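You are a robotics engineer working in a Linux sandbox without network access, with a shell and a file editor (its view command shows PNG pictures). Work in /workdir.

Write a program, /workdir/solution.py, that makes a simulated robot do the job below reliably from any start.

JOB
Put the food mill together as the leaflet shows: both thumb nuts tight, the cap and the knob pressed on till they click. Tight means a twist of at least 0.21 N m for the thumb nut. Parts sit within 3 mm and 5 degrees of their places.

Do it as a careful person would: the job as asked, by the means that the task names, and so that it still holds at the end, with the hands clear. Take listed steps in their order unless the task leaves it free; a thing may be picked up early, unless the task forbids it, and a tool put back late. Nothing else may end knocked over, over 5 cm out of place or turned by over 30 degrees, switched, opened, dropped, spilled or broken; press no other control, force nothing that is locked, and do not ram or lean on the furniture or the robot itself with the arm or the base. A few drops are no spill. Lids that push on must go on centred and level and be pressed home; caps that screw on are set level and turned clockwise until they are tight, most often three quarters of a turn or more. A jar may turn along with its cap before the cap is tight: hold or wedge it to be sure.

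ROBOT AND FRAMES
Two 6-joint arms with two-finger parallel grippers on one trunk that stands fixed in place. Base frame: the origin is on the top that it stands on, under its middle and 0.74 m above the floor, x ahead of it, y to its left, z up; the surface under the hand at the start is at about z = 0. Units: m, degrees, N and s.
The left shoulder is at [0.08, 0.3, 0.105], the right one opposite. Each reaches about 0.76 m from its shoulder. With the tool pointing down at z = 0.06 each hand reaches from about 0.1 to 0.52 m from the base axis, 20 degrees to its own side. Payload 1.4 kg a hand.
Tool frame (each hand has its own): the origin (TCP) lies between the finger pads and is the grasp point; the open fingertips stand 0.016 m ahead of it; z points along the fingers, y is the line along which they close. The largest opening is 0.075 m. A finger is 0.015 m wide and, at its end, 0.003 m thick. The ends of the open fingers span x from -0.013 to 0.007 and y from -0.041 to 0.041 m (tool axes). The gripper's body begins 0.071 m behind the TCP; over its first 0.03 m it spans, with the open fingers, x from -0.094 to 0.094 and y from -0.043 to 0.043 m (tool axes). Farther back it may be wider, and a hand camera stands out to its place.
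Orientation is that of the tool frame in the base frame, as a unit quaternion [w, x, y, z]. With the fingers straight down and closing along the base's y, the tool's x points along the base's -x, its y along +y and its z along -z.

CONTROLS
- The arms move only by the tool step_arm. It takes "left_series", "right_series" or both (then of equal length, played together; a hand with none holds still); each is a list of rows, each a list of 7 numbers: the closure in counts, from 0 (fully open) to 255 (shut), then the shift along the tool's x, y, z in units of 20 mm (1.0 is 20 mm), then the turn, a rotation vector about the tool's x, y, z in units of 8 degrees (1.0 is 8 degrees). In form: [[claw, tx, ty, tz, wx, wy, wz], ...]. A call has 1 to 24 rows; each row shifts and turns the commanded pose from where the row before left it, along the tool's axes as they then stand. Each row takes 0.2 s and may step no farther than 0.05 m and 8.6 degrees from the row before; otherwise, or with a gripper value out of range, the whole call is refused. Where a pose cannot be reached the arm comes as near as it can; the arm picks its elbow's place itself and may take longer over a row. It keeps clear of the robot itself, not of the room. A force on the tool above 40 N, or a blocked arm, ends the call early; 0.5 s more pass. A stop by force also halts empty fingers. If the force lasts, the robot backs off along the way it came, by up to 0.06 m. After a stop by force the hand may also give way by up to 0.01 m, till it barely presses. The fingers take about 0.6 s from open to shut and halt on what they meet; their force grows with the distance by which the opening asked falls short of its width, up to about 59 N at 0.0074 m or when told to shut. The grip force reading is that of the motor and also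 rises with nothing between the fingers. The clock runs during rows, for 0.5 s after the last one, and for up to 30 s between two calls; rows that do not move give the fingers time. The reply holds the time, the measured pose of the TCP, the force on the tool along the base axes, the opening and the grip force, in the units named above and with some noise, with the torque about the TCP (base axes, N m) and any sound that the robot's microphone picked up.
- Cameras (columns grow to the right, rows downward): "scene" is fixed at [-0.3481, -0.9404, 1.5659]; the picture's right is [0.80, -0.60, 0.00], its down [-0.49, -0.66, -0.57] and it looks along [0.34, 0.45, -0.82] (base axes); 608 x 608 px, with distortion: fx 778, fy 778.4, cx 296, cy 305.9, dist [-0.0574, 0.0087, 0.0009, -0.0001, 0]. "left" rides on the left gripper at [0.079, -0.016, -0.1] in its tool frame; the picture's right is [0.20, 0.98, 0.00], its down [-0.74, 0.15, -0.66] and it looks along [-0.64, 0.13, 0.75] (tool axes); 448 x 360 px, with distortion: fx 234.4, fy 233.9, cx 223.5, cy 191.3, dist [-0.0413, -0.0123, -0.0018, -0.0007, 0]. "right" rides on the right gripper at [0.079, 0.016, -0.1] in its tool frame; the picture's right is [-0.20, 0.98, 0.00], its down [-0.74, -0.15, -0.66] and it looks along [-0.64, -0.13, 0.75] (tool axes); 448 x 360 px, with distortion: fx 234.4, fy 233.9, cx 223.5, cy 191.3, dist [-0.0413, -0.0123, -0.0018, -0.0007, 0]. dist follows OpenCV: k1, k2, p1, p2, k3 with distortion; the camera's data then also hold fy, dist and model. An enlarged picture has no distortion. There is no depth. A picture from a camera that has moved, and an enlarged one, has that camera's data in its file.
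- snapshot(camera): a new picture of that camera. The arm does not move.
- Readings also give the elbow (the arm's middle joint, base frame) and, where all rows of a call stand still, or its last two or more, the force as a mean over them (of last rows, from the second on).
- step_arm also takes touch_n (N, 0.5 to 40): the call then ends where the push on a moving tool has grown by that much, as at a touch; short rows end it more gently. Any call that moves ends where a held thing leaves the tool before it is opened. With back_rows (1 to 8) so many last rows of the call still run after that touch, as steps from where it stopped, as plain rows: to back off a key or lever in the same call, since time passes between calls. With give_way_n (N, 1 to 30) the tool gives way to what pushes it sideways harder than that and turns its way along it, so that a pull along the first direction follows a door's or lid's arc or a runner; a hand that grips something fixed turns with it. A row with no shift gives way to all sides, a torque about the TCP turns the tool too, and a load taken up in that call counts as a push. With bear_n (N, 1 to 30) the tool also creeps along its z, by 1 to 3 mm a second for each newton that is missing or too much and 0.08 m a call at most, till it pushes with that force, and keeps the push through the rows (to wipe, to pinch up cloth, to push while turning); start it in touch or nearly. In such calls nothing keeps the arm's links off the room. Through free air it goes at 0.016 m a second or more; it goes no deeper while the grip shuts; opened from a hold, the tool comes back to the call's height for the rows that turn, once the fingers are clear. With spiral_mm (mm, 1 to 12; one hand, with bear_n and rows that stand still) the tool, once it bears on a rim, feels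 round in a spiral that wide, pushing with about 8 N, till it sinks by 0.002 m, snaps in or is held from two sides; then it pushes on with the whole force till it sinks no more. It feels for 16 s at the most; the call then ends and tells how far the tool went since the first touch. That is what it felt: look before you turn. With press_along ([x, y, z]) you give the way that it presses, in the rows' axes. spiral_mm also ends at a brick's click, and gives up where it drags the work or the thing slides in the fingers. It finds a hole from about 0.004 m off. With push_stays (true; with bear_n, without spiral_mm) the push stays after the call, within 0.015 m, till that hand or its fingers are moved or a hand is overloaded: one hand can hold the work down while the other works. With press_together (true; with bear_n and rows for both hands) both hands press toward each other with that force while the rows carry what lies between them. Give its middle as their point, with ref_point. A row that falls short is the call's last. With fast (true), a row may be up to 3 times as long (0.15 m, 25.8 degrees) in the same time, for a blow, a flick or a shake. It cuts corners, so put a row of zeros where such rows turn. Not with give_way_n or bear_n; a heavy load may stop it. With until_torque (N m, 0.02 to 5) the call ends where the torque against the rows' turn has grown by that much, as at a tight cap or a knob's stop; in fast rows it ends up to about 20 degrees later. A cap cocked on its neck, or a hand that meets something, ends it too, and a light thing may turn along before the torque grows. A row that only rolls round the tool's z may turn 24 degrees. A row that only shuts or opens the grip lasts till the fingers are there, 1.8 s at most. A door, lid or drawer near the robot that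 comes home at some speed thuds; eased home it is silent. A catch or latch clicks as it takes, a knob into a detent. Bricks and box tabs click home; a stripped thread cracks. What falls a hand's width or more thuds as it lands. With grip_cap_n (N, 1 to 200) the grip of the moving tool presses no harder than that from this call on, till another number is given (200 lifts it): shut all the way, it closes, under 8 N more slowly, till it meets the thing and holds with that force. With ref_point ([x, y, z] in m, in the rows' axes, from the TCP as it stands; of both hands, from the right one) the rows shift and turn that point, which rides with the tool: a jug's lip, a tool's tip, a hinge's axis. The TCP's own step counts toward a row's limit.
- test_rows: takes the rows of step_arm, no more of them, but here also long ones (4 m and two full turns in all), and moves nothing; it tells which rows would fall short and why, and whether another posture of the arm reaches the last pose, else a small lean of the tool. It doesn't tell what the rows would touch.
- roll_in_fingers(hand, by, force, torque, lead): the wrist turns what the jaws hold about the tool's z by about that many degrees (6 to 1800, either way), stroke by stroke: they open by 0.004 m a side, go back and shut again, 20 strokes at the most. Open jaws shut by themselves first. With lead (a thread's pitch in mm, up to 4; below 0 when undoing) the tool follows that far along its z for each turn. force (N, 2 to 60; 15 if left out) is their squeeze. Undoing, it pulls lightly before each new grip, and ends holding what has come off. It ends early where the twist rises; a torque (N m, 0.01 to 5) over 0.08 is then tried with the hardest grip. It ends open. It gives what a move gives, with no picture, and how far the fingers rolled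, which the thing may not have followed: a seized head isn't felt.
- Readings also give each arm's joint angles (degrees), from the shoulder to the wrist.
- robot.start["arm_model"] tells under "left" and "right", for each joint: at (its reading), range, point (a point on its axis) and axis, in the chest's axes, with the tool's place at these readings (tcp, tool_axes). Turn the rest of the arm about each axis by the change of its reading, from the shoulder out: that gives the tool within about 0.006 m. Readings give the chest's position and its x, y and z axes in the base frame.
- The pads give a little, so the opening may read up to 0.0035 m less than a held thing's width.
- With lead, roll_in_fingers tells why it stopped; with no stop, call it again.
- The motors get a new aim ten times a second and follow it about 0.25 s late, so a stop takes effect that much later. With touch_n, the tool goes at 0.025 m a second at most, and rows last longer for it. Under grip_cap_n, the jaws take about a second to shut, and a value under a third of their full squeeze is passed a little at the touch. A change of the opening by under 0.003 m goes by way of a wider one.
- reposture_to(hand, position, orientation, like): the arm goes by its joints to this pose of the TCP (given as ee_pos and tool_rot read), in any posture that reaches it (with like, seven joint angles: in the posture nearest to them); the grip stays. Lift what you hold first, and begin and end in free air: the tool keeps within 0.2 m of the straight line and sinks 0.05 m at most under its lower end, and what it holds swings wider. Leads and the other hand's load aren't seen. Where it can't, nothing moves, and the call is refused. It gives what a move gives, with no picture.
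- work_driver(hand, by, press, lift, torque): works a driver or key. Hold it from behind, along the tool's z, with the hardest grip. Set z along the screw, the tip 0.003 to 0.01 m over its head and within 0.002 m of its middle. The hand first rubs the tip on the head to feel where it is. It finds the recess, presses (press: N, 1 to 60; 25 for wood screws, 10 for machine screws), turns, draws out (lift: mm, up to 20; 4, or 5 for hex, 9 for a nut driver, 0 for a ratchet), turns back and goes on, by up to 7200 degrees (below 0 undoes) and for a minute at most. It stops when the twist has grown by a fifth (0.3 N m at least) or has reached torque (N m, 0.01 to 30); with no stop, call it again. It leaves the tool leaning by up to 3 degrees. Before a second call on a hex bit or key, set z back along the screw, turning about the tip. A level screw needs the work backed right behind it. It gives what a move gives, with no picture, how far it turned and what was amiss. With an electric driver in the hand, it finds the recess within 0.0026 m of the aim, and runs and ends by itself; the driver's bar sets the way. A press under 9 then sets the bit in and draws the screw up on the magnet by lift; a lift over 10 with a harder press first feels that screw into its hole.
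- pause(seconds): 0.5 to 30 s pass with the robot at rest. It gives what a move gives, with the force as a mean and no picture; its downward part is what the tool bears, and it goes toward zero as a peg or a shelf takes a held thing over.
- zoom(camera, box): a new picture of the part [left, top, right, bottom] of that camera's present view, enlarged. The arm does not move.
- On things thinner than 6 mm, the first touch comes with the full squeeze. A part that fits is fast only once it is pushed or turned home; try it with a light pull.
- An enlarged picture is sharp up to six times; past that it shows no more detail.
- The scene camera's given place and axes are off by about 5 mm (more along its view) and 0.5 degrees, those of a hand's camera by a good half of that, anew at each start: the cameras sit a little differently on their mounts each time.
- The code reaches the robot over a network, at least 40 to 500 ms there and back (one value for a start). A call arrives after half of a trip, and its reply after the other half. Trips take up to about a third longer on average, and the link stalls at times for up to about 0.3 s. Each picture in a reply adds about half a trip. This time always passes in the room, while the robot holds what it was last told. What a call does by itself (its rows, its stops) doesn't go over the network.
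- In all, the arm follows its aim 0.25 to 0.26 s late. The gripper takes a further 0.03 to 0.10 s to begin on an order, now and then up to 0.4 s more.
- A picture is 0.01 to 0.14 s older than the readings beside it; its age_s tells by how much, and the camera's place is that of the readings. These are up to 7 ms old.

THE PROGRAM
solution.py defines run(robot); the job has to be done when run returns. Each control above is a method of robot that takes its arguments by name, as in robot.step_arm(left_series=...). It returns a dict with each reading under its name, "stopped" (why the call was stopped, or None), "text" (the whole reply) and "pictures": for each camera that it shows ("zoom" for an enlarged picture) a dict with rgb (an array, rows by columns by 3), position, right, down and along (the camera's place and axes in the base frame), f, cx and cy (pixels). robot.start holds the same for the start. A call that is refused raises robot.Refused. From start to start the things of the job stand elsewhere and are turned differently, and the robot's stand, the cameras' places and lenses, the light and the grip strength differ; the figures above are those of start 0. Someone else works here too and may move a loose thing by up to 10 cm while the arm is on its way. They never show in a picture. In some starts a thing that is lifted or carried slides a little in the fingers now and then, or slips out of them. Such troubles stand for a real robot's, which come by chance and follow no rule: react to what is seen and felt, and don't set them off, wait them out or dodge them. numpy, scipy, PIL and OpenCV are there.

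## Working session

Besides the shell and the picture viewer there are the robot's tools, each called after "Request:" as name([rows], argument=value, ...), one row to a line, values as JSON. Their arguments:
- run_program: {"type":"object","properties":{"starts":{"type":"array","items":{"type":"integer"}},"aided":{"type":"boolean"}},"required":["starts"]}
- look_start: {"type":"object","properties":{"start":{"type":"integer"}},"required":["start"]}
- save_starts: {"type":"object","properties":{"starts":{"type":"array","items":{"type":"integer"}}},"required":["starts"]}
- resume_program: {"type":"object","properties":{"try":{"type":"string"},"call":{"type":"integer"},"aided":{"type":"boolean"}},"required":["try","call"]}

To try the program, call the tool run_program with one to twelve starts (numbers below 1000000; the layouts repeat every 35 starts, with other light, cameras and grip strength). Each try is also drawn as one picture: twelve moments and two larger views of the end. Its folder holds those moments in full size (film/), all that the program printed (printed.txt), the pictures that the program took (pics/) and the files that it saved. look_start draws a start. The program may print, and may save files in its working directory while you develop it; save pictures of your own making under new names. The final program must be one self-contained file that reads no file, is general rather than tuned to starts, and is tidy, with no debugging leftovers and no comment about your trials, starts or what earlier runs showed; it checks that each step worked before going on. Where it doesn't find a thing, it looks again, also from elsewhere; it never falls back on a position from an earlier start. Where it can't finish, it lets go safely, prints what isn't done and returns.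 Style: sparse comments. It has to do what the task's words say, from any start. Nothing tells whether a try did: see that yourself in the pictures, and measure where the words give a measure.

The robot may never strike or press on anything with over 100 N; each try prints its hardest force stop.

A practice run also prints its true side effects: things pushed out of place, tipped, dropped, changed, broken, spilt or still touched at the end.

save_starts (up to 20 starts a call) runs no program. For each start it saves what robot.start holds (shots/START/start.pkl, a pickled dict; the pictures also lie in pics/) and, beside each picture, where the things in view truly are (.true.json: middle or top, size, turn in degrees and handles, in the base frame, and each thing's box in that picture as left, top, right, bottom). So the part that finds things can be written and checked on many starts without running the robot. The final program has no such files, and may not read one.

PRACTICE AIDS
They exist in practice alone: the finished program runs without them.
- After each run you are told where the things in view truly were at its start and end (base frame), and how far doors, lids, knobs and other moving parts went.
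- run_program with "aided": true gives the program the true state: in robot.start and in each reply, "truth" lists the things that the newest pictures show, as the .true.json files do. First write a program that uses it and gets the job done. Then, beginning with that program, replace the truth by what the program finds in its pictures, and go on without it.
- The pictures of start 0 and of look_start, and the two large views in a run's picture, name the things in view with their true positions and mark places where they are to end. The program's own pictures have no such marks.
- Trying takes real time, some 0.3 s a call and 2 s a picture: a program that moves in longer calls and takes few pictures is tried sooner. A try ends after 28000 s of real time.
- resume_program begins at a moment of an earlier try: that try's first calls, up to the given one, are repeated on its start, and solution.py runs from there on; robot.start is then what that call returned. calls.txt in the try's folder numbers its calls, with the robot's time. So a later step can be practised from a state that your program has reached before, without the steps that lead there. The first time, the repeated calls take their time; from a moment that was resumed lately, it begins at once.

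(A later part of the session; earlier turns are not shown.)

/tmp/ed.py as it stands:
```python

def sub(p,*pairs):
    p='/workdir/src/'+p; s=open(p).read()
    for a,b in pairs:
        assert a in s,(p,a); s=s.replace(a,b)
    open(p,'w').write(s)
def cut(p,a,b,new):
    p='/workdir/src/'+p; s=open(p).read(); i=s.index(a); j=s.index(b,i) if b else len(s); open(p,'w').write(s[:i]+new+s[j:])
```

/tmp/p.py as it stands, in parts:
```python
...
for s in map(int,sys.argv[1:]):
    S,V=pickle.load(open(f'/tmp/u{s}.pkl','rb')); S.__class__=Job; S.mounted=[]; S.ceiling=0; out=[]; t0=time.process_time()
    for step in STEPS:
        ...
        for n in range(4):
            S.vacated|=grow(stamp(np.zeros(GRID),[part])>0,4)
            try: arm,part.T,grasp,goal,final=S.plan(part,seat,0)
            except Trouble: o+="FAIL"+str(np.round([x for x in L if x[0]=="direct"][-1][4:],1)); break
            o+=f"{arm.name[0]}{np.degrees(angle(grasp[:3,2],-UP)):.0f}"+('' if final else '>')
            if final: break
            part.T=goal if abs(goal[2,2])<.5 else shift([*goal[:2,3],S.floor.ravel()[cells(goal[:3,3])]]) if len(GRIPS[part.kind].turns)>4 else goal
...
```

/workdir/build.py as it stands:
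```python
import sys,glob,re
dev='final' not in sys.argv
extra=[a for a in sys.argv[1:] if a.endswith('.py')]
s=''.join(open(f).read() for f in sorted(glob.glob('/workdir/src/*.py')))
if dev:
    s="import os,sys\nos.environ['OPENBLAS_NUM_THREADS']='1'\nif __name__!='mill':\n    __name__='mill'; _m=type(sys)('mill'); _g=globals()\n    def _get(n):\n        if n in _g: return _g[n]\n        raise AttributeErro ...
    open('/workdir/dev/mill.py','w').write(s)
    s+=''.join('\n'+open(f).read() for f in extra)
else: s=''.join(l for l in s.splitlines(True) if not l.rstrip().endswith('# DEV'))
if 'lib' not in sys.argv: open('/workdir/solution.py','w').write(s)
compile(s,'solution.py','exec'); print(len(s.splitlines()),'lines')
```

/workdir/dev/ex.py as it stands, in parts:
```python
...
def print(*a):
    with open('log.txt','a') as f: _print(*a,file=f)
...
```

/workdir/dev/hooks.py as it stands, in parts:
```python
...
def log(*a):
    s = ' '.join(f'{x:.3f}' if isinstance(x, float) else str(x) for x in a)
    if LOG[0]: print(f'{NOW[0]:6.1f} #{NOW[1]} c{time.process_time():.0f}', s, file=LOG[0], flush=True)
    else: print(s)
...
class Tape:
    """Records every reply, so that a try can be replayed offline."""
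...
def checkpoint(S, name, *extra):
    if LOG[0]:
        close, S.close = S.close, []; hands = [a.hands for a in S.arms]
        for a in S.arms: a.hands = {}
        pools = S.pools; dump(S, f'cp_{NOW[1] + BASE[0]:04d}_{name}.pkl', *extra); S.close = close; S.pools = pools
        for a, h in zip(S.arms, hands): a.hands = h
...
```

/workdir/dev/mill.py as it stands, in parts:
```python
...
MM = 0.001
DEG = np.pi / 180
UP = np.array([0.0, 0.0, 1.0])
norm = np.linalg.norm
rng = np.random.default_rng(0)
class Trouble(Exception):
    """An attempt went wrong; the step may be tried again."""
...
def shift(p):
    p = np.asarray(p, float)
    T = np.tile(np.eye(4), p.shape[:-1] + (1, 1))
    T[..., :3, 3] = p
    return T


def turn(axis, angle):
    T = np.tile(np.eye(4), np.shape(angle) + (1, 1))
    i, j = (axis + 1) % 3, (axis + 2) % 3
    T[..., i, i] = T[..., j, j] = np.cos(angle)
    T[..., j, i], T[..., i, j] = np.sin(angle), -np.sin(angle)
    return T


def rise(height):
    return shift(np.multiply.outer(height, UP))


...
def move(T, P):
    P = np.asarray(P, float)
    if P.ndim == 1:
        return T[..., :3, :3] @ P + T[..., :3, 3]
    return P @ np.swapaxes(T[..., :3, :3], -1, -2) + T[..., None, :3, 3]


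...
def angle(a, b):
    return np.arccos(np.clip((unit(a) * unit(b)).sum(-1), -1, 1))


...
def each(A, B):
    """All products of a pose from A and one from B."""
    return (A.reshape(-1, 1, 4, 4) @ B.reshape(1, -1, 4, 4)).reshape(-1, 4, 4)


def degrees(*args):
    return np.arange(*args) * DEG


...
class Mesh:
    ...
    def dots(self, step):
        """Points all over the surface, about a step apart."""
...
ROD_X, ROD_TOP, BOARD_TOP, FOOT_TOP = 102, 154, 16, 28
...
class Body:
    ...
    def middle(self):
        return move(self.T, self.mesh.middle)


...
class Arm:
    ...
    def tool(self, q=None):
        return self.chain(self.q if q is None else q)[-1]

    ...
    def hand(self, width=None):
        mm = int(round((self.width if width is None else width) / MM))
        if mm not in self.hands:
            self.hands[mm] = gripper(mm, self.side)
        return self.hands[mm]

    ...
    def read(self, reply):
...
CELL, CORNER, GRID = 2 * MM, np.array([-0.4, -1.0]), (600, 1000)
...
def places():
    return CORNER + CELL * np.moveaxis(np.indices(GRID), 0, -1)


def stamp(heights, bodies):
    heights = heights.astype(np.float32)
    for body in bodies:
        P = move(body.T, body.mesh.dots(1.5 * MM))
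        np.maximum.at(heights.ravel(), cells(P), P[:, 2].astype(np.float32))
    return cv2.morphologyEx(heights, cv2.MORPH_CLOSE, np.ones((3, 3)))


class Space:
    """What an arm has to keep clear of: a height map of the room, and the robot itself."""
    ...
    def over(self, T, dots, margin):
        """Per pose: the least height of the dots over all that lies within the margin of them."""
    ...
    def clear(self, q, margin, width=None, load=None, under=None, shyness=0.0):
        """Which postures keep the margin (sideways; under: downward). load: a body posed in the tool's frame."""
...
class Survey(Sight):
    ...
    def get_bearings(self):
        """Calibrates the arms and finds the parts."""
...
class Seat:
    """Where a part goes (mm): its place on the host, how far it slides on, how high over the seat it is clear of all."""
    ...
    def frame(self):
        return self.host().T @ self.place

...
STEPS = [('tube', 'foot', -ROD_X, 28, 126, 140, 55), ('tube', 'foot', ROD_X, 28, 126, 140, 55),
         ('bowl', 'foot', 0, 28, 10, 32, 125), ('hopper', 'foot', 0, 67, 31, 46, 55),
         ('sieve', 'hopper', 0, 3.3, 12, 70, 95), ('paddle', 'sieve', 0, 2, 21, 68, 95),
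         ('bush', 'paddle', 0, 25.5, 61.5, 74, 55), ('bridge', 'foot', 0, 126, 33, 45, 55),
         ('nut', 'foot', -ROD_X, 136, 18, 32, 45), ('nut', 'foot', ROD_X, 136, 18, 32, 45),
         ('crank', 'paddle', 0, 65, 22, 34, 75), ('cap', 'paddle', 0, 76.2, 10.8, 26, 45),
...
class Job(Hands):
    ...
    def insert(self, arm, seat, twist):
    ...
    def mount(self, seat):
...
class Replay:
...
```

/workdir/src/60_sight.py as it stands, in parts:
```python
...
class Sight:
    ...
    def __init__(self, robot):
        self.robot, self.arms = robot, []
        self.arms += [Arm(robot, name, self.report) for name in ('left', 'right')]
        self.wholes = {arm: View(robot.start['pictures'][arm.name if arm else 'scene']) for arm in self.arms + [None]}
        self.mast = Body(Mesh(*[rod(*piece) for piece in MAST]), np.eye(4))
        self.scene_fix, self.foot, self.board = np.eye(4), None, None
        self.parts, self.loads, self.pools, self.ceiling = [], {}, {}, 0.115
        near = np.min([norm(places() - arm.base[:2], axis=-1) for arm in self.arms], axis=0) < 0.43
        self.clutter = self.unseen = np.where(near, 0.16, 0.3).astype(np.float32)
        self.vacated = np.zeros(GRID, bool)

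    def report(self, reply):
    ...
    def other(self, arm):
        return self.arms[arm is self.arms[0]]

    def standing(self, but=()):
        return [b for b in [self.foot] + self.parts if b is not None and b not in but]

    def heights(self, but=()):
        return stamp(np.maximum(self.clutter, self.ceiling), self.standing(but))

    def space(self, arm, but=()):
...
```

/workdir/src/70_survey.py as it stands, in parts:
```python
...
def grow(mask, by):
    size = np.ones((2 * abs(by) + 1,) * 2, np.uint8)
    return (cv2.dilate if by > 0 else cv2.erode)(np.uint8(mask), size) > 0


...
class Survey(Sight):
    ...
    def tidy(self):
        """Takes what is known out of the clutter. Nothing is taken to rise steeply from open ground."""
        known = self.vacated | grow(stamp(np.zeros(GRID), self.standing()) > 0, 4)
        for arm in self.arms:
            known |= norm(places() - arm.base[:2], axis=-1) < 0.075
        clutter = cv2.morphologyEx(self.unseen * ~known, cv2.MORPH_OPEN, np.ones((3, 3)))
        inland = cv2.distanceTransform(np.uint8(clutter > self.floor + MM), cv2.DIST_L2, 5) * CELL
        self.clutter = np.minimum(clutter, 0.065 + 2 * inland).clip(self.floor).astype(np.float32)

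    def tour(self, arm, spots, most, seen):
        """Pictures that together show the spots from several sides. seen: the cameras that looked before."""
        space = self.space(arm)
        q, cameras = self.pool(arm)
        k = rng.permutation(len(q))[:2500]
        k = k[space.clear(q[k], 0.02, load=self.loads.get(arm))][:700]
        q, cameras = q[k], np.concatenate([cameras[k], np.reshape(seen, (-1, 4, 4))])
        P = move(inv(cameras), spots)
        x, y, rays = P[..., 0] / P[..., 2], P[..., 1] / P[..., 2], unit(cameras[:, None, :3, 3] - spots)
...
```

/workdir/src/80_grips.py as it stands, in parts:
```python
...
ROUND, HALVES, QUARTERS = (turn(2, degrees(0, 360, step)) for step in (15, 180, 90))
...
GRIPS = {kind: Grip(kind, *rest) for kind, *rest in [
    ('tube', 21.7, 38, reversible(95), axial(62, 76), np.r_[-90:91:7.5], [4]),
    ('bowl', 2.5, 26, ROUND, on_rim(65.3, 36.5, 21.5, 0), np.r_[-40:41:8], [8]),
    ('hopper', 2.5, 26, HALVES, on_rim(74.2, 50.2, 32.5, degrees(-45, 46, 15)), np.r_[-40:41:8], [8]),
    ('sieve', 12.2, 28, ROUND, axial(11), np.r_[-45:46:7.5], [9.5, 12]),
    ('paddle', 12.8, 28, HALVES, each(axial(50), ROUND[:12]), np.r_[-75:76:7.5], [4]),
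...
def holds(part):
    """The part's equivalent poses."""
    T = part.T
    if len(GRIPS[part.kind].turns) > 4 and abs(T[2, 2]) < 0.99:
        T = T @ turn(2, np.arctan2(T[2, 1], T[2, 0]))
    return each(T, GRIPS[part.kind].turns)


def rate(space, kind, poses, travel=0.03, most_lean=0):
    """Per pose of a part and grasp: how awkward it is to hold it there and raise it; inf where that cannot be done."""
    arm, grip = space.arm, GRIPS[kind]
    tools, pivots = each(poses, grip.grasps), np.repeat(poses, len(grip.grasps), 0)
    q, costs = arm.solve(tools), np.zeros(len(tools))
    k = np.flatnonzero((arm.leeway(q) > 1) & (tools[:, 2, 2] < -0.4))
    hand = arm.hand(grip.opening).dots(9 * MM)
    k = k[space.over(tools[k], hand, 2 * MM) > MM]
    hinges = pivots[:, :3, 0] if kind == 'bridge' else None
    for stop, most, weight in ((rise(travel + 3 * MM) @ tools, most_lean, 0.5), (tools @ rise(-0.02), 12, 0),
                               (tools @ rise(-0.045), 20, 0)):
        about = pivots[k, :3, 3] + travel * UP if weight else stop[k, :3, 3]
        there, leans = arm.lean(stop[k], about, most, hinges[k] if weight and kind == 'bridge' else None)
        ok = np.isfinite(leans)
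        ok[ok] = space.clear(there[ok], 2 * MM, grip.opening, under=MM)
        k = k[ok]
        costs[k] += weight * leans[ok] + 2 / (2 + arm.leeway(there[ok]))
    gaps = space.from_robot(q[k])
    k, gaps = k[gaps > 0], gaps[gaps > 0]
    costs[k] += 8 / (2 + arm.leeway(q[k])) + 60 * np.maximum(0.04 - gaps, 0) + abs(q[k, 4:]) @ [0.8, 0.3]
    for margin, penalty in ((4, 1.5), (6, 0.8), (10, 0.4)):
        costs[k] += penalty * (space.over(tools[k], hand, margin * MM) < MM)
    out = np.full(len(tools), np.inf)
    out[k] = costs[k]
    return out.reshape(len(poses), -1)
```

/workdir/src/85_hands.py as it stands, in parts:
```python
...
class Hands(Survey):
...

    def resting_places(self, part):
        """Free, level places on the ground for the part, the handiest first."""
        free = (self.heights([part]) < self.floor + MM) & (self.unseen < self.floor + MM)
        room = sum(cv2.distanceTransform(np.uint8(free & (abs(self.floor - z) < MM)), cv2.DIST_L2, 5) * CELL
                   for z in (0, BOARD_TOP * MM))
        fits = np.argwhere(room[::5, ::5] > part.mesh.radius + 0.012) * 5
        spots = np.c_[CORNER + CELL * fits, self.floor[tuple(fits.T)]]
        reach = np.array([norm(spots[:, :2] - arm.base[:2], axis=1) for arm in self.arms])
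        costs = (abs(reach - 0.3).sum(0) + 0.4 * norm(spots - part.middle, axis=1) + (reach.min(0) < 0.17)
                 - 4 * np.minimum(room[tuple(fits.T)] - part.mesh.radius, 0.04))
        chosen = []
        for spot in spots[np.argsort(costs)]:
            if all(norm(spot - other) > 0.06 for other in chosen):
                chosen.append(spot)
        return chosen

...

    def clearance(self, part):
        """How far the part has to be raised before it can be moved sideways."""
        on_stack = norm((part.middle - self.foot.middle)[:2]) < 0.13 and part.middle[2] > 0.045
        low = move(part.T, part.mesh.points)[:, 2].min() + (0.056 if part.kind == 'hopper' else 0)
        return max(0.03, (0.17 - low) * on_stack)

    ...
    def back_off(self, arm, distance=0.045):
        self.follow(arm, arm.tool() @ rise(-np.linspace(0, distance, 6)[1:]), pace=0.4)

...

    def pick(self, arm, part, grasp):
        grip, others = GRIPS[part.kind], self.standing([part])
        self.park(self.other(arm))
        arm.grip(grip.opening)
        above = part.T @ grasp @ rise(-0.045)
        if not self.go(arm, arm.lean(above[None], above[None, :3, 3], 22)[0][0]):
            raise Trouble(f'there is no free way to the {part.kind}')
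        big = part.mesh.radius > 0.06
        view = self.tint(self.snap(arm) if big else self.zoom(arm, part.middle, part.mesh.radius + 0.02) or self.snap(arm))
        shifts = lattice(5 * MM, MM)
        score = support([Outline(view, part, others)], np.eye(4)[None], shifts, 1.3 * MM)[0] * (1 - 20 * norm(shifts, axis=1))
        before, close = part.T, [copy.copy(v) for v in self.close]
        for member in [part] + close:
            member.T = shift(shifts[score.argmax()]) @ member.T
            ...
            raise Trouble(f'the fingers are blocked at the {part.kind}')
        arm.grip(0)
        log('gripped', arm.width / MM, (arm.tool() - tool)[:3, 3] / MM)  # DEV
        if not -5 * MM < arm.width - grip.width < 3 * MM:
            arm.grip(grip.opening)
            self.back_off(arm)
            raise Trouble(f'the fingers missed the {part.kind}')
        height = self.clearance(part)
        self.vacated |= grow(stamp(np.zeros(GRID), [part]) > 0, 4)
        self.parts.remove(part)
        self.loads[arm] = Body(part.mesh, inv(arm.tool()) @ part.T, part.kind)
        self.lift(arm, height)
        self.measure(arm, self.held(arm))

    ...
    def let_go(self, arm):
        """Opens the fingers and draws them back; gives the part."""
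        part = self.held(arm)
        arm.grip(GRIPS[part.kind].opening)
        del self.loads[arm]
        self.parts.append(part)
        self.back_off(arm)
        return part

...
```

View /tmp/o.png

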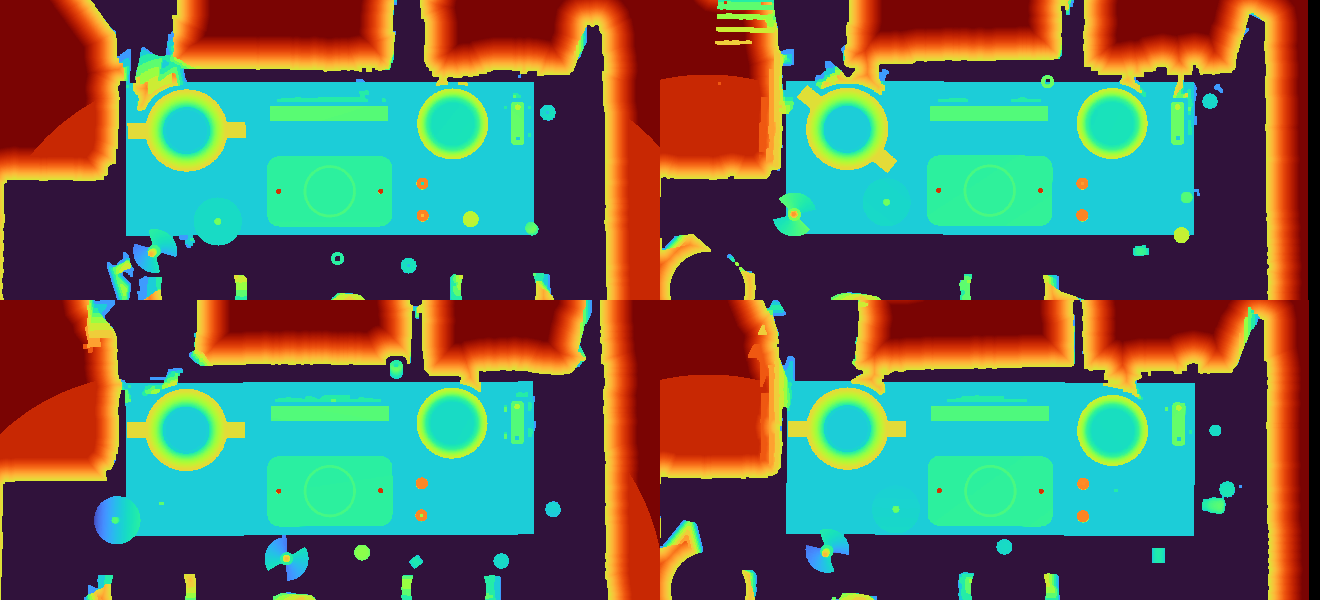

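```bash
cd /workdir && python3 - <<'E'
exec(open('/tmp/ed.py').read())
sub('60_sight.py',("        self.vacated = np.zeros(GRID, bool)\n","        self.slopes, self.squeeze = self.clutter, None\n"),
("""        return stamp(np.maximum(self.clutter, self.ceiling), self.standing(but))
""","""        \"\"\"Around a part in a tight spot, the clutter is taken at its lowest likely height.\"\"\"
        tight = self.squeeze is not None and norm(places() - self.squeeze[:2], axis=-1) < 0.16
        return stamp(np.maximum(np.where(tight, self.slopes, self.clutter), self.ceiling), self.standing(but))
"""))
cut('70_survey.py',"        known = self.vacated","    def tour(",'''        known = self.shadow(self.standing())
        for arm in self.arms:
            known |= norm(places() - arm.base[:2], axis=-1) < 0.075
        clutter = cv2.morphologyEx(self.unseen * ~known, cv2.MORPH_OPEN, np.ones((3, 3)))
        inland = cv2.distanceTransform(np.uint8(clutter > self.floor + MM), cv2.DIST_L2, 5) * CELL
        self.clutter = np.minimum(clutter, 0.065 + 2 * inland).clip(self.floor)
        self.slopes = np.minimum(clutter, 1.3 * inland).clip(self.floor)

    def shadow(self, bodies):
        """The ground that these bodies hide."""
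        under = stamp(np.zeros(GRID), bodies) > 0
        return grow(under, 4) | grow(under, 12) & (self.floor > 0)

''')
sub('80_grips.py',("degrees(-45, 46, 15)), np.r_[-40:41:8]","degrees(-65, 66, 13)), np.r_[-40:41:8]"),
("""    hand = arm.hand(grip.opening).dots(9 * MM)
    k = k[space.over(tools[k], hand, 2 * MM) > MM]
""","""    hand, narrow = arm.hand(grip.opening).dots(9 * MM), grip.width + 7 * MM
    k = k[space.over(tools[k], arm.hand(narrow).dots(9 * MM), 2 * MM) > MM]
"""),("space.clear(there[ok], 2 * MM, grip.opening, under=MM)","space.clear(there[ok], 2 * MM, narrow, under=MM)"),
("for margin, penalty in ((4, 1.5), (6, 0.8), (10, 0.4)):","for margin, penalty in ((2, 2.5), (4, 1.2), (6, 0.6), (10, 0.3)):"),
("def rate(space, kind, poses, travel=0.03, most_lean=0):","def rate(space, kind, poses, travel=0.03, most_lean=0, wary=None):"),
("    out = np.full(len(tools), np.inf)\n","    if wary:\n        costs[k] += 100 * np.maximum(-wary.over(tools[k], hand, 4 * MM), 0)\n    out = np.full(len(tools), np.inf)\n"))
cut('85_hands.py',"    def resting_places(","    def clearance(",'''    def resting_places(self, part, space):
        """Poses in which the part stands free on level ground, the handiest first."""
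        points = part.mesh.points
        base = norm(points[points[:, 2] < 2 * MM, :2] - part.mesh.middle[:2], axis=1).max()
        free = (space.heights < self.floor + MM) & ((self.unseen < self.floor + MM) | self.shadow([part]))
        room = sum(cv2.distanceTransform(np.uint8(free & (abs(self.floor - z) < MM)), cv2.DIST_L2, 5) * CELL
                   for z in (0, BOARD_TOP * MM))
        fits = np.argwhere(room[::5, ::5] > min(base, 0.05) + 0.014) * 5
        spots = np.c_[CORNER + CELL * fits, self.floor[tuple(fits.T)]]
        reach = np.array([norm(spots[:, :2] - arm.base[:2], axis=1) for arm in self.arms])
        costs = (abs(reach - 0.3).sum(0) + 0.4 * norm(spots - part.middle, axis=1) + (reach.min(0) < 0.17)
                 - 4 * np.minimum(room[tuple(fits.T)] - base, 0.04))
        chosen = []
        for spot in spots[np.argsort(costs)]:
            if len(chosen) < 8 and all(norm(spot - other) > 0.06 for other in chosen):
                chosen.append(spot)
        yaws = {24: ROUND[:1], 48: ROUND[:1], 2: ROUND[:12:2], 1: ROUND[::3]}[len(GRIPS[part.kind].turns)]
        rests = each(shift(np.reshape(chosen, (-1, 3))), yaws @ shift(-part.mesh.middle * [1, 1, 0]))
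        return rests[space.over(rests, part.mesh.dots(7 * MM), 6 * MM) > -MM]

    def plan(self, part, seat, scatter):
        """Arm, equivalent pose and grasp to take the part with, where it goes next, and whether that is its seat."""
        kind, grip, starts, small = part.kind, GRIPS[part.kind], holds(part), part.mesh.radius < 0.032
        self.squeeze = None
        spaces = [Space(self.heights([part]), arm, self.other(arm), self.other(arm).parked) for arm in self.arms]
        takes = np.array([rate(space, kind, starts, self.clearance(part), 12) for space in spaces]) + grip.costs
        if takes.min() > 8 or scatter > 1:
            self.squeeze = part.middle
            bold = [Space(self.heights([part]), arm, self.other(arm), self.other(arm).parked) for arm in self.arms]
            takes = np.array([rate(b, kind, starts, self.clearance(part), 12, s) for b, s in zip(bold, spaces)]) + grip.costs
        takes += scatter * rng.random(takes.shape)
        gives = np.array([rate(space, kind, each(seat.frame(), seat.turns), seat.travel, seat.lean) for space in spaces])
        gives += grip.seat_costs + seat.costs()[:, None]

        def cheapest(gives):
            total = takes.min(1) + gives.min(1)
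            a, n = np.unravel_index(total.argmin(), total.shape)
            return total[a, n], self.arms[a], starts[takes[a, :, n].argmin()], grip.grasps[n], gives[a, :, n].argmin()

        best, arm, start, grasp, k = cheapest(gives)
        plan = arm, start, grasp, seat.turns[k], True
        log('direct', kind, float(best), arm.name, float(takes.min()), float(gives.min()))  # DEV
        tips = [0] + [9, -9, 18, -18] * bool(small) + [90, -90] * bool(small and part.T[2, 2] < -0.3)
        for rest in self.resting_places(part, spaces[0]) if best > 12 and np.isfinite(takes.min()) else []:
            rests = each(rest, grip.turns[:24])
            onward = (np.array([rate(space, kind, rests).min(0) for space in spaces]) + grip.costs + gives.min(1)).min()
            extra = np.tile([onward + abs(tip) / 6 if abs(tip) < 45 else 30 for tip in tips], len(rests))
            if np.isfinite(extra).any():
                drops = each(rests, turn(1, np.multiply(tips, DEG)))
                drops = rise(rest[2, 3] - move(drops, part.mesh.points)[..., 2].min(1)) @ drops
                cost, arm, start, grasp, k = cheapest(np.array([rate(s, kind, drops) for s in spaces]) + extra[:, None])
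                if 0.6 * cost + 5 < best:
                    best, plan = 0.6 * cost + 5, (arm, start, grasp, drops[k], False)
                if best < 0.6 * takes.min() + 12:
                    break
        log('plan', kind, float(best), plan[0].name, plan[4], 'pitch', float(angle(plan[2][:3, 2], -UP) / DEG), plan[2][:3, 3], self.squeeze)  # DEV
        if not np.isfinite(best):
            raise Trouble(f'there is no way to grasp the {kind}')
        return plan

''')
sub('85_hands.py',("""        arm.grip(grip.opening)
        above =""","""        arm.grip(self.opening(arm, part, part.T @ grasp))
        above ="""),
("""        self.vacated |= grow(stamp(np.zeros(GRID), [part]) > 0, 4)
        self.parts.remove(part)
""","""        self.take_away(part)
"""),
("            arm.grip(grip.opening)\n            self.back_off(arm)\n            raise Trouble(f'the fingers missed","            arm.grip(self.opening(arm, part, tool))\n            self.back_off(arm)\n            raise Trouble(f'the fingers missed"),
("        arm.grip(GRIPS[part.kind].opening)\n","        arm.grip(self.opening(arm, part, arm.tool()))\n"),
("    def pick(self",'''    def opening(self, arm, part, tool):
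        """As wide as there is room to open the fingers around the part."""
        grip, space = GRIPS[part.kind], self.space(arm, [part])
        for width in np.linspace(grip.opening, grip.width + 7 * MM, 4):
            if space.over(rise(2 * MM)[None] @ tool, arm.hand(width).dots(9 * MM), 2 * MM)[0] > 0:
                break
        return width

    def take_away(self, part):
        """Notes that the ground is bare where the part lay, but for the stands that some lie on."""
        under = self.shadow([part])
        self.unseen[under] = np.minimum(self.unseen, self.floor + 0.01 * (part.kind in ('bridge', 'crank')))[under]
        self.parts.remove(part)

    def pick(self'''))
s=open('/tmp/p.py').read().replace("S.vacated|=grow(stamp(np.zeros(GRID),[part])>0,4)","pass").replace("            if final: break","            S.take_away(part); S.parts.append(part)\n            if final: break").replace("S.ceiling=0;","S.ceiling=0; S.tidy();").replace('''+('' if final else '>')''','''+('' if S.squeeze is None else '!')+('' if final else '>')''')
open('/tmp/p.py','w').write(s)
E
python3 build.py lib; (python3 /tmp/p.py 1 2 4 5 6 & python3 /tmp/p.py 8 15 18 19; wait)
```

```text
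1981 lines
1 7s tube:l23 tube:l30 bowl:r22 hopper:r33 sieve:l8 paddle:l8 bush:r15 bridge:r15 nut:l4 nut:r0 crank:r15 cap:r15 knob:r23
8 10s tube:r23 tube:r15 bowl:r22 hopper:r40 sieve:r0 paddle:r15 bush:FAIL[inf 1.1] bridge:r0 nut:r53>r0 nut:r11 crank:r30 cap:r8 knob:r15
2 9s tube:l23 tube:r15 bowl:r22 hopper:l33 sieve:l0 paddle:l8 bush:r15 bridge:r15 nut:l11 nut:r4 crank:r15 cap:r15 knob:l30
4 6s tube:r23 tube:r23 bowl:r23 hopper:l33 sieve:r0 paddle:r15 bush:r8 bridge:r0 nut:r4 nut:r11 crank:r15 cap:r8 knob:r15
5 8s tube:r23 tube:r23 bowl:r22 hopper:l33 sieve:r0 paddle:r30 bush:r45>r8 bridge:r0 nut:r0 nut:r0 crank:r15 cap:r8 knob:r15
6 6s tube:r23 tube:r23 bowl:r23 hopper:r44 sieve:r0 paddle:r8 bush:r8 bridge:r5 nut:r0 nut:r0 crank:r30 cap:r23 knob:r23
15 30s tube:r23 tube:r23 bowl:r22 hopper:r44 sieve:r0 paddle:r15 bush:r53 bridge:r0 nut:FAIL[inf 2.2] nut:r11 crank:r15 cap:r135>r53 knob:r75>r15
18 6s tube:r23 tube:r23 bowl:r22 hopper:r33 sieve:l15 paddle:r8 bush:r60! bridge:r10 nut:r8 nut:r4 crank:r15 cap:FAIL[inf 1.5] knob:r38
19 9s tube:r23 tube:r23 bowl:r23 hopper:r33 sieve:r0 paddle:r23 bush:r60 bridge:r0 nut:r0 nut:r45>r0 crank:r15 cap:r8 knob:r23
```

```bash
cd /workdir && cat > dev/run_a.py <<'E'
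def run(robot):
    robot = Tape(robot)
    try:
        S = Job(robot); S.get_bearings()
        log('parts', *[f'{b.kind}{b.middle}' for b in S.parts])
        for k, step in enumerate(STEPS[:8]):
            checkpoint(S, f'step{k}'); log('=== step', k, step[0]); S.mount(Seat(S, *step))
        checkpoint(S, f'step{k+1}')
    except Exception:
        import traceback; log(traceback.format_exc()); print('FAILED')
E
python3 build.py dev/run_a.py
```

```text
1992 lines
```

Request:
run_program(starts=[4,1], aided=true)

```text
start 4: the program ran to its end; ended at 554 s after 272 calls; force stops 0; side effects: mill spacer is still touched; picture: runs/012_start4/film.png
truly, at the start (base frame, m): catch bowl middle [0.392, -0.507, 0.039], turned -90.0 degrees; spacer tube middle [0.272, -0.447, 0.064], turned -90.0 degrees; spacer tube middle [0.207, -0.447, 0.064], turned -90.0 degrees; mill hopper middle [0.38, 0.023, 0.046], turned -90.0 degrees; sieve disc middle [0.232, -0.057, 0.028], turned -90.0 degrees; mill paddle middle [0.185, 0.11, 0.059], turned 6.0 degrees; thrust bush middle [0.252, -0.517, 0.03], turned 168.0 degrees; mill bridge middle [0.412, -0.262, 0.031], turned -90.0 degrees; mill crank middle [0.393, -0.637, 0.042], turned 0.0 degrees; thumb nut middle [0.41, -0.717, 0.009], turned 124.0 degrees; thumb nut middle [0.153, -0.498, 0.012], turned -19.0 degrees; spindle cap middle [0.122, -0.626, 0.009], turned -148.0 degrees; crank knob middle [0.217, -0.572, 0.037], turned 55.0 degrees; blue tea towel middle [0.407, 0.294, 0.019]; red napkin middle [0.353, 0.262, 0.035]; linen basket middle [0.427, 0.273, 0.033], turned 0.0 degrees
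truly, at the end (base frame, m): catch bowl middle [0.392, -0.507, 0.039], turned -90.0 degrees; spacer tube middle [0.256, -0.16, 0.076], turned -30.0 degrees; spacer tube middle [0.258, -0.364, 0.202], turned -63.0 degrees; mill hopper middle [0.38, 0.023, 0.046], turned -90.0 degrees; sieve disc middle [0.232, -0.057, 0.028], turned -90.0 degrees; thrust bush middle [0.252, -0.517, 0.03], turned 168.0 degrees; mill bridge middle [0.412, -0.262, 0.031], turned -90.0 degrees; mill crank middle [0.392, -0.637, 0.042], turned 0.0 degrees; thumb nut middle [0.41, -0.717, 0.009], turned 124.0 degrees; thumb nut middle [0.153, -0.498, 0.012], turned -19.0 degrees; spindle cap middle [0.122, -0.626, 0.009], turned -148.0 degrees; crank knob middle [0.217, -0.572, 0.037], turned 55.0 degrees; mill foot middle [0.257, -0.262, 0.085], turned -90.0 degrees; mill board middle [0.322, -0.262, 0.016], turned -90.0 degrees; mill leaflet middle [0.615, -0.202, 0.133], turned -88.0 degrees
FAILED

start 1: the program ran to its end; ended at 262 s after 132 calls; force stops 0; side effects: none; picture: runs/012_start1/film.png
truly, at the start (base frame, m): catch bowl middle [0.392, -0.207, 0.039], turned -90.0 degrees; spacer tube middle [0.272, -0.147, 0.064], turned -90.0 degrees; spacer tube middle [0.207, -0.147, 0.064], turned -90.0 degrees; mill hopper middle [0.38, 0.323, 0.046], turned -90.0 degrees; sieve disc middle [0.198, 0.261, 0.028], turned -98.0 degrees; mill paddle middle [0.136, 0.391, 0.045], turned 75.0 degrees; thrust bush middle [0.122, 0.02, 0.014], turned 127.0 degrees; mill bridge middle [0.412, 0.038, 0.031], turned -90.0 degrees; mill crank middle [0.393, -0.337, 0.042], turned 0.0 degrees; thumb nut middle [0.109, -0.119, 0.009], turned 24.0 degrees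; thumb nut middle [0.416, -0.397, 0.009], turned 76.0 degrees; spindle cap middle [0.182, -0.364, 0.025], turned 103.0 degrees; yellow t-shirt middle [0.608, -0.29, 0.039]; shirt basket middle [0.599, -0.3, 0.033], turned -90.0 degrees; mill leaflet middle [0.597, 0.124, 0.133], turned -91.0 degrees; red napkin middle [0.353, 0.562, 0.035]
truly, at the end (base frame, m): catch bowl middle [0.392, -0.207, 0.039], turned -90.0 degrees; spacer tube middle [0.257, 0.14, 0.076], turned -63.0 degrees; spacer tube middle [0.207, -0.147, 0.064], turned -90.0 degrees; mill hopper middle [0.38, 0.323, 0.046], turned -90.0 degrees; sieve disc middle [0.198, 0.261, 0.028], turned -98.0 degrees; mill paddle middle [0.136, 0.391, 0.045], turned 75.0 degrees; thrust bush middle [0.122, 0.02, 0.014], turned 127.0 degrees; mill bridge middle [0.412, 0.038, 0.031], turned -90.0 degrees; mill crank middle [0.392, -0.337, 0.042], turned 0.0 degrees; thumb nut middle [0.109, -0.119, 0.009], turned 24.0 degrees; thumb nut middle [0.416, -0.397, 0.009], turned 76.0 degrees; spindle cap middle [0.182, -0.364, 0.025], turned 103.0 degrees; crank knob middle [0.201, -0.243, 0.037], turned 45.0 degrees; mill foot middle [0.257, 0.038, 0.085], turned -90.0 degrees; mill board middle [0.322, 0.038, 0.016], turned -90.0 degrees; mill leaflet middle [0.597, 0.124, 0.133], turned -91.0 degrees
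FAILED
```

```bash
cd /workdir; sed -n '/^.*parts/,$p' runs/012_start1/log.txt | cut -c1-220 | tail -n +2; echo; sed -n '/=== step 0/,$p' runs/012_start4/log.txt | cut -c1-200
```

```text
 158.0 #86 c63 === step 0 tube
 196.8 #93 c64 inspect tube 0.881 [ 0.273 -0.145  0.062] [-0.082  2.525 -1.087] 0.452
 196.8 #93 c65 direct tube 2.155 left 0.682 1.068
 196.8 #93 c65 plan tube 2.155 left True pitch 22.500 [-0.002  0.     0.066] None
 210.1 #98 c65 pregrasp tube 0.763 [ 0.486 -6.968  1.043]
 217.6 #103 c65 at grasp [-1.082  1.18  -2.51 ] [-1.5  2.3 -0.9]
 219.0 #104 c65 gripped 20.100 [-1.003  0.591 -1.584]
 221.5 #106 c65 measure tube [1] 0.910 0.000 moved [-0.991  0.154  1.883] [-0.736  0.158  0.338] foot [ 0.257  0.038 -0.   ]
 231.8 #113 c66 measure tube [1, 1, 1] 0.953 0.936 moved [0.151 0.687 0.662] [ 0.039 -0.97  -0.092] foot [ 0.258  0.037 -0.002]
 235.6 #117 c67 measure tube [1, 1, 1] 0.924 0.935 moved [ 0.387 -0.086 -0.124] [-0.     0.004 -0.26 ] foot [ 0.259  0.037 -0.002]
 235.6 #117 c67 line up 1.199 [3.256]
 240.7 #120 c67 settled 0.129
 240.7 #123 c68 measure tube [1, 1, 1] 0.956 0.953 moved [ 0.632 -0.231 -0.684] [-0.067 -0.086 -0.309] foot [ 0.259  0.036 -0.002]
 240.7 #123 c68 line up 0.148 [2.586]
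 245.1 #124 c68 entered -8.461 0.869 [ 1.7 -1.7  1.4]
 248.4 #125 c68 slid 87.539 85.819 1.068 [ 1.8 -0.8  0.9]
 251.6 #126 c68 slid 55.819 54.797 0.319 [ 1.3 -1.5  0.2]
 254.5 #127 c68 slid 24.797 23.720 1.732 [ 2.2 -0.5  1.6]
 257.2 #128 c68 slid -2.000 1.060 1.866 [ 0.  -0.5  5.1]
 260.9 #132 c68 measure tube [1, 1, 0] 0.890 0.729 moved [-3.977  2.745  0.506] [-0.782  1.198 -2.056] foot [ 0.26   0.034 -0.002]
 260.9 #132 c68 seated? tube 0.890 2.744 [1.156] 0.612
 260.9 #132 c68 Traceback (most recent call last):
  File "solution.py", line 1989, in run
    checkpoint(S, f'step{k}'); log('=== step', k, step[0]); S.mount(Seat(S, *step))
                                                            ~~~~~~~^^^^^^^^^^^^^^^^
  File "solution.py", line 1873, in mount
    raise Trouble('not seated')
mill.Trouble: not seated


 202.5 #97 c67 === step 0 tube
 242.6 #106 c68 inspect tube 0.879 [ 0.272 -0.45   0.064] [-0.672 -0.191 -0.163] 0.719
 242.6 #106 c69 direct tube 1.960 right 0.696 1.022
 242.6 #106 c69 plan tube 1.960 right True pitch 22.500 [-0.002  0.     0.066] None
 250.7 #109 c69 pregrasp tube 0.757 [1.409 0.475 0.099]
 259.4 #113 c69 at grasp [-0.478  0.058 -1.347] [-1.4  0.9 -1. ]
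 260.9 #114 c69 gripped 20.700 [-0.476 -0.14  -1.347]
 263.3 #116 c69 measure tube [1] 0.926 0.000 moved [-0.371 -1.14   0.495] [-0.124  0.688  0.077] foot [ 0.256 -0.264  0.   ]
 274.3 #122 c70 measure tube [1, 1, 1] 0.930 0.866 moved [-0.628  0.962 -0.712] [ 0.034 -1.004 -0.06 ] foot [ 0.256 -0.263 -0.001]
 279.2 #126 c71 measure tube [1, 1, 1] 0.877 0.882 moved [-0.251 -0.409  0.075] [-0.097  0.001 -0.1  ] foot [ 0.257 -0.263 -0.002]
 279.2 #126 c71 line up 1.943 [3.398]
 283.2 #127 c71 settled 0.427
 283.2 #130 c72 measure tube [1, 1, 1] 0.895 0.863 moved [ 0.413  0.88  -0.47 ] [-0.047 -0.027  0.026] foot [ 0.256 -0.262 -0.002]
 283.2 #130 c72 line up 0.740 [2.3]
 288.6 #131 c72 entered -7.378 1.192 [1.4 1.5 0.9]
 292.2 #132 c72 slid 88.622 88.427 0.781 [1.  1.8 2.5]
 295.6 #133 c72 slid 58.427 58.236 0.648 [1.1 1.1 1.5]
 298.9 #134 c72 slid 28.236 28.931 0.379 [1.  1.2 1. ]
 302.1 #135 c72 slid -1.069 1.324 0.648 [0.2 0.1 2.6]
 306.4 #140 c72 measure tube [1, 1, 1] 0.891 0.804 moved [-0.994 -0.198  0.59 ] [ 0.409 -0.413  1.163] foot [ 0.257 -0.263 -0.   ]
 306.4 #140 c72 seated? tube 0.891 0.251 [0.816] 0.393
 306.4 #140 c73 === step 1 tube
 328.3 #151 c73 inspect tube 0.876 [ 0.206 -0.452  0.065] [-1.072 -1.568  0.612] 0.902
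 328.3 #151 c74 direct tube 2.421 right 0.671 1.270
 328.3 #151 c74 plan tube 2.421 right True pitch 22.500 [-0.002  0.     0.08 ] None
 337.8 #155 c75 pregrasp tube 0.789 [1.138 1.268 0.071]
 348.2 #161 c75 at grasp [ 0.775 -1.213  0.789] [-0.1 -1.4  1. ]
 349.8 #162 c75 gripped 20.200 [ 1.282 -1.614  1.063]
 352.2 #164 c75 measure tube [1] 0.962 0.000 moved [0.609 0.632 0.465] [-0.512 -0.213  0.18 ] foot [ 0.257 -0.263 -0.   ]
 366.7 #171 c76 measure tube [1, 1, 1] 0.962 0.818 moved [-0.667  0.354  0.337] [-0.057  0.466 -0.061] foot [ 0.257 -0.263 -0.001]
 371.9 #175 c77 measure tube [1, 1, 1] 0.940 0.830 moved [-0.125  0.081 -1.476] [-0.098  0.069 -0.085] foot [ 0.257 -0.265 -0.001]
 371.9 #175 c77 line up 3.005 [2.984]
 381.7 #180 c77 settled 0.516
 381.7 #183 c77 measure tube [1, 1, 1] 0.933 0.844 moved [ 0.628 -0.369  1.105] [ 0.248 -0.058  0.057] foot [ 0.257 -0.265 -0.001]
 381.7 #183 c77 line up 0.788 [4.661]
 388.4 #186 c77 settled 0.630
 391.4 #187 c77 entered -7.504 1.085 [1.5 0.6 1.3]
 395.0 #188 c77 slid 88.496 88.813 1.129 [ 1.2 -1.1  1.4]
 398.4 #189 c77 slid 58.813 59.215 1.006 [ 0.9 -1.5  2.2]
 401.8 #190 c77 slid 29.215 29.520 1.112 [ 1.5 -0.8  1. ]
 404.9 #191 c77 slid -0.480 1.803 1.155 [0.4 0.6 4.4]
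 404.9 #192 c77 measure tube [1, 0, 0] 0.880 0.922 moved [-1.289  0.655 -0.395] [-0.341  1.725  0.144] foot [ 0.259 -0.265 -0.001]
 404.9 #192 c77 blocked (np.float64(0.003521031250843411), array([0.002]))
 413.7 #197 c78 measure tube [1, 1, 1] 0.908 0.830 moved [ 0.572 -0.735  0.198] [ 0.199 -1.14  -0.097] foot [ 0.258 -0.264 -0.001]
 413.7 #197 c78 line up 2.735 [3.037]
 421.9 #201 c78 settled 0.733
 421.9 #204 c79 measure tube [1, 1, 1] 0.935 0.868 moved [-0.206  0.36   0.466] [ 0.106  0.022 -0.078] foot [ 0.257 -0.264 -0.001]
 421.9 #204 c79 line up 0.696 [3.842]
 427.6 #205 c79 entered 1.128 2.265 [-1.5  0.   8.4]
 427.6 #208 c79 measure tube [1, 1, 1] 0.947 0.833 moved [-0.032 -0.237 -0.494] [ 0.027 -0.064  0.039] foot [ 0.258 -0.264 -0.002]
 427.6 #208 c80 blocked (np.float64(0.0023886487395971085), array([0.127]))
 432.5 #212 c80 measure tube [1, 1, 1] 0.933 0.836 moved [0.711 0.101 0.202] [-0.009  0.079  0.059] foot [ 0.257 -0.265 -0.001]
 432.5 #212 c80 line up 1.610 [2.859]
 438.2 #214 c80 settled 0.544
 438.2 #217 c81 measure tube [1, 1, 1] 0.931 0.828 moved [-0.731 -0.217 -0.019] [0.077 0.03  0.   ] foot [ 0.257 -0.265 -0.001]
 438.2 #217 c81 line up 1.039 [2.94]
 449.2 #223 c81 settled 0.469
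 452.1 #224 c81 entered -7.564 1.156 [ 0.8 -0.1  1.4]
 455.7 #225 c81 slid 88.436 88.251 0.880 [ 2.5 -0.6  1.1]
 459.1 #226 c81 slid 58.251 58.058 0.940 [ 1.6 -0.6  2.1]
 462.4 #227 c81 slid 28.058 27.970 0.815 [ 1.5 -1.1  1.5]
 465.6 #228 c81 slid -2.000 1.932 1.234 [ 0.8 -0.4  5.3]
 465.6 #229 c81 measure tube [1, 0, 0] 0.856 0.865 moved [-0.756  0.617 -0.376] [-0.319  1.345  0.13 ] foot [ 0.258 -0.265 -0.001]
 465.6 #229 c81 blocked (np.float64(0.0024310640140385096), array([0.001]))
 474.4 #234 c82 measure tube [1, 1, 1] 0.928 0.820 moved [ 0.97  -0.406  0.393] [ 0.308 -1.319 -0.146] foot [ 0.258 -0.265 -0.001]
 474.4 #234 c82 line up 1.643 [3.737]
 482.7 #238 c82 settled 0.516
 482.7 #241 c83 measure tube [1, 1, 1] 0.915 0.839 moved [-0.02  -0.157 -0.109] [0.084 0.026 0.024] foot [ 0.258 -0.264 -0.001]
 482.7 #241 c83 line up 0.101 [3.431]
 488.4 #242 c83 entered -7.962 1.446 [1.  0.2 0.3]
 491.9 #243 c83 slid 88.038 87.200 0.955 [ 1.2 -2.1  0.2]
 495.5 #244 c83 slid 57.200 56.164 0.613 [ 1.2 -0.6  1.5]
 498.9 #245 c83 slid 26.164 25.381 0.670 [ 1.9 -0.6  0.6]
 502.1 #246 c83 slid -2.000 1.817 0.478 [2.  0.1 5.8]
 502.1 #247 c83 measure tube [1, 0, 0] 0.864 0.873 moved [-1.127  0.97  -0.205] [-0.38   1.435  0.16 ] foot [ 0.258 -0.265 -0.001]
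 502.1 #247 c83 blocked (np.float64(0.0021269402675984823), array([0.002]))
 510.7 #252 c83 measure tube [1, 1, 1] 0.931 0.822 moved [ 0.837 -0.98   0.2  ] [ 0.297 -1.514 -0.151] foot [ 0.257 -0.265 -0.001]
 510.7 #252 c83 line up 1.713 [2.151]
 521.6 #258 c84 settled 0.758
 521.6 #261 c84 measure tube [1, 1, 1] 0.926 0.839 moved [-0.211  0.157  0.246] [ 0.007  0.117 -0.041] foot [ 0.258 -0.264 -0.001]
 521.6 #261 c84 line up 1.422 [2.395]
 528.3 #264 c84 settled 0.383
 531.3 #265 c84 entered -7.246 0.921 [ 1.3 -0.3  0.7]
 534.9 #266 c84 slid 88.754 87.774 0.857 [0.6 0.4 1.2]
 538.3 #267 c84 slid 57.774 56.579 1.106 [0.8 0.5 0.3]
 541.7 #268 c84 slid 26.579 25.799 0.651 [ 2.  -0.2  0.9]
 544.8 #269 c84 slid -2.000 1.744 0.436 [ 0.8 -0.3  5.4]
 544.8 #270 c84 measure tube [1, 0, 0] 0.851 0.904 moved [-0.82   0.615 -0.252] [-0.22   1.424  0.069] foot [ 0.258 -0.265 -0.001]
 544.8 #270 c84 blocked (np.float64(0.0021654509647323493), array([0.002]))
 553.5 #272 c84 Traceback (most recent call last):
  File "solution.py", line 1989, in run
    checkpoint(S, f'step{k}'); log('=== step', k, step[0]); S.mount(Seat(S, *step))
                                                            ~~~~~~~^^^^^^^^^^^^^^^^
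  File "solution.py", line 1868, in mount
    self.insert(arm, seat, goal)
    ~~~~~~~~~~~^^^^^^^^^^^^^^^^^
  File "solution.py", line 1833, in insert
    self.lower(arm, seat, twist)
    ~~~~~~~~~~^^^^^^^^^^^^^^^^^^
  File "solution.py", line 1851, in lower
    raise Trouble(f'the {seat.kind} does not go on')
mill.Trouble: the tube does not go on
```

```bash
cd /workdir && cat > dev/tl.py <<'E'
import sys; sys.path.insert(0,'/workdir/dev')
from mill import *
R=Replay(sys.argv[1]); a,b=int(sys.argv[2]),int(sys.argv[3]); t=0; out=[]
for k,(n,ar,d) in enumerate(R.calls,1):
    if isinstance(d,str): continue
    dt=d.get('time_s',t)-t; t+=dt
    if a<=k<=b:
        h=[x for x in ('left','right') if x+'_series' in ar]
        out.append(f"{k}:{n[:4]}{h[0][0]+str(len(ar[h[0]+'_series'])) if h else ''} {dt:.1f}"+(f"/{d['wall']:.1f}" if 'wall' in d else ''))
print(' | '.join(out))
E
python3 dev/tl.py 012_start4 97 165; ls -l --time-style=+%T runs/012_start4/fits | awk '{print $6,$7}' | head -20; ls runs/012_start1/fits
```

```text
97:stepr18 5.9 | 98:testl24 0.0 | 99:stepl2 31.8 | 100:testr24 0.0 | 101:stepr7 3.1 | 102:snap 0.0 | 103:zoom 0.0 | 104:stepr13 5.2 | 105:snap 0.0 | 106:zoom 0.0 | 107:stepr2 4.2 | 108:stepr14 3.9 | 109:zoom 0.0 | 110:stepr9 3.6 | 111:stepr6 2.2 | 112:stepr2 1.4 | 113:stepr2 1.5 | 114:stepr2 1.5 | 115:stepr7 2.4 | 116:zoom 0.0 | 117:stepr18 5.5 | 118:testl24 0.0 | 119:stepl18 5.5 | 120:zoom 0.0 | 121:zoom 0.0 | 122:zoom 0.0 | 123:stepr6 4.9 | 124:zoom 0.0 | 125:zoom 0.0 | 126:zoom 0.0 | 127:stepr2 4.0 | 128:zoom 0.0 | 129:zoom 0.0 | 130:zoom 0.0 | 131:stepr9 5.4 | 132:stepr13 3.6 | 133:stepr12 3.4 | 134:stepr12 3.3 | 135:stepr11 3.2 | 136:stepr2 1.6 | 137:stepr8 2.7 | 138:zoom 0.0 | 139:zoom 0.0 | 140:zoom 0.0 | 141:testl24 0.0 | 142:stepl18 7.7 | 143:testr24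 0.0 | 144:stepr7 3.1 | 145:stepr12 3.4 | 146:snap 0.0 | 147:zoom 0.0 | 148:testr24 0.0 | 149:stepr24 7.7 | 150:snap 0.0 | 151:zoom 0.0 | 152:stepr2 4.0 | 153:stepr8 2.7 | 154:stepr8 2.8 | 155:zoom 0.0 | 156:testr3 0.0 | 157:stepr9 4.1 | 158:stepr2 1.4 | 159:stepr6 2.2 | 160:stepr2 1.4 | 161:stepr2 1.3 | 162:stepr2 1.6 | 163:stepr7 2.4 | 164:zoom 0.0 | 165:stepr10 4.0
 
01:26:46 0106_inspect_tube.jpg
01:26:54 0109_pregrasp_tube.jpg
01:27:08 0116_measure_tube.jpg
01:27:28 0122_measure_tube.jpg
01:27:37 0126_measure_tube.jpg
01:27:46 0130_measure_tube.jpg
01:28:25 0140_measure_tube.jpg
01:28:44 0151_inspect_tube.jpg
01:28:52 0155_pregrasp_tube.jpg
01:29:05 0164_measure_tube.jpg
01:29:26 0171_measure_tube.jpg
01:29:35 0175_measure_tube.jpg
01:29:49 0183_measure_tube.jpg
01:30:32 0192_measure_tube.jpg
01:30:58 0197_measure_tube.jpg
01:31:14 0204_measure_tube.jpg
01:31:28 0208_measure_tube.jpg
01:31:40 0212_measure_tube.jpg
01:31:51 0217_measure_tube.jpg
0093_inspect_tube.jpg
0098_pregrasp_tube.jpg
0106_measure_tube.jpg
0113_measure_tube.jpg
0117_measure_tube.jpg
0123_measure_tube.jpg
0132_measure_tube.jpg
```

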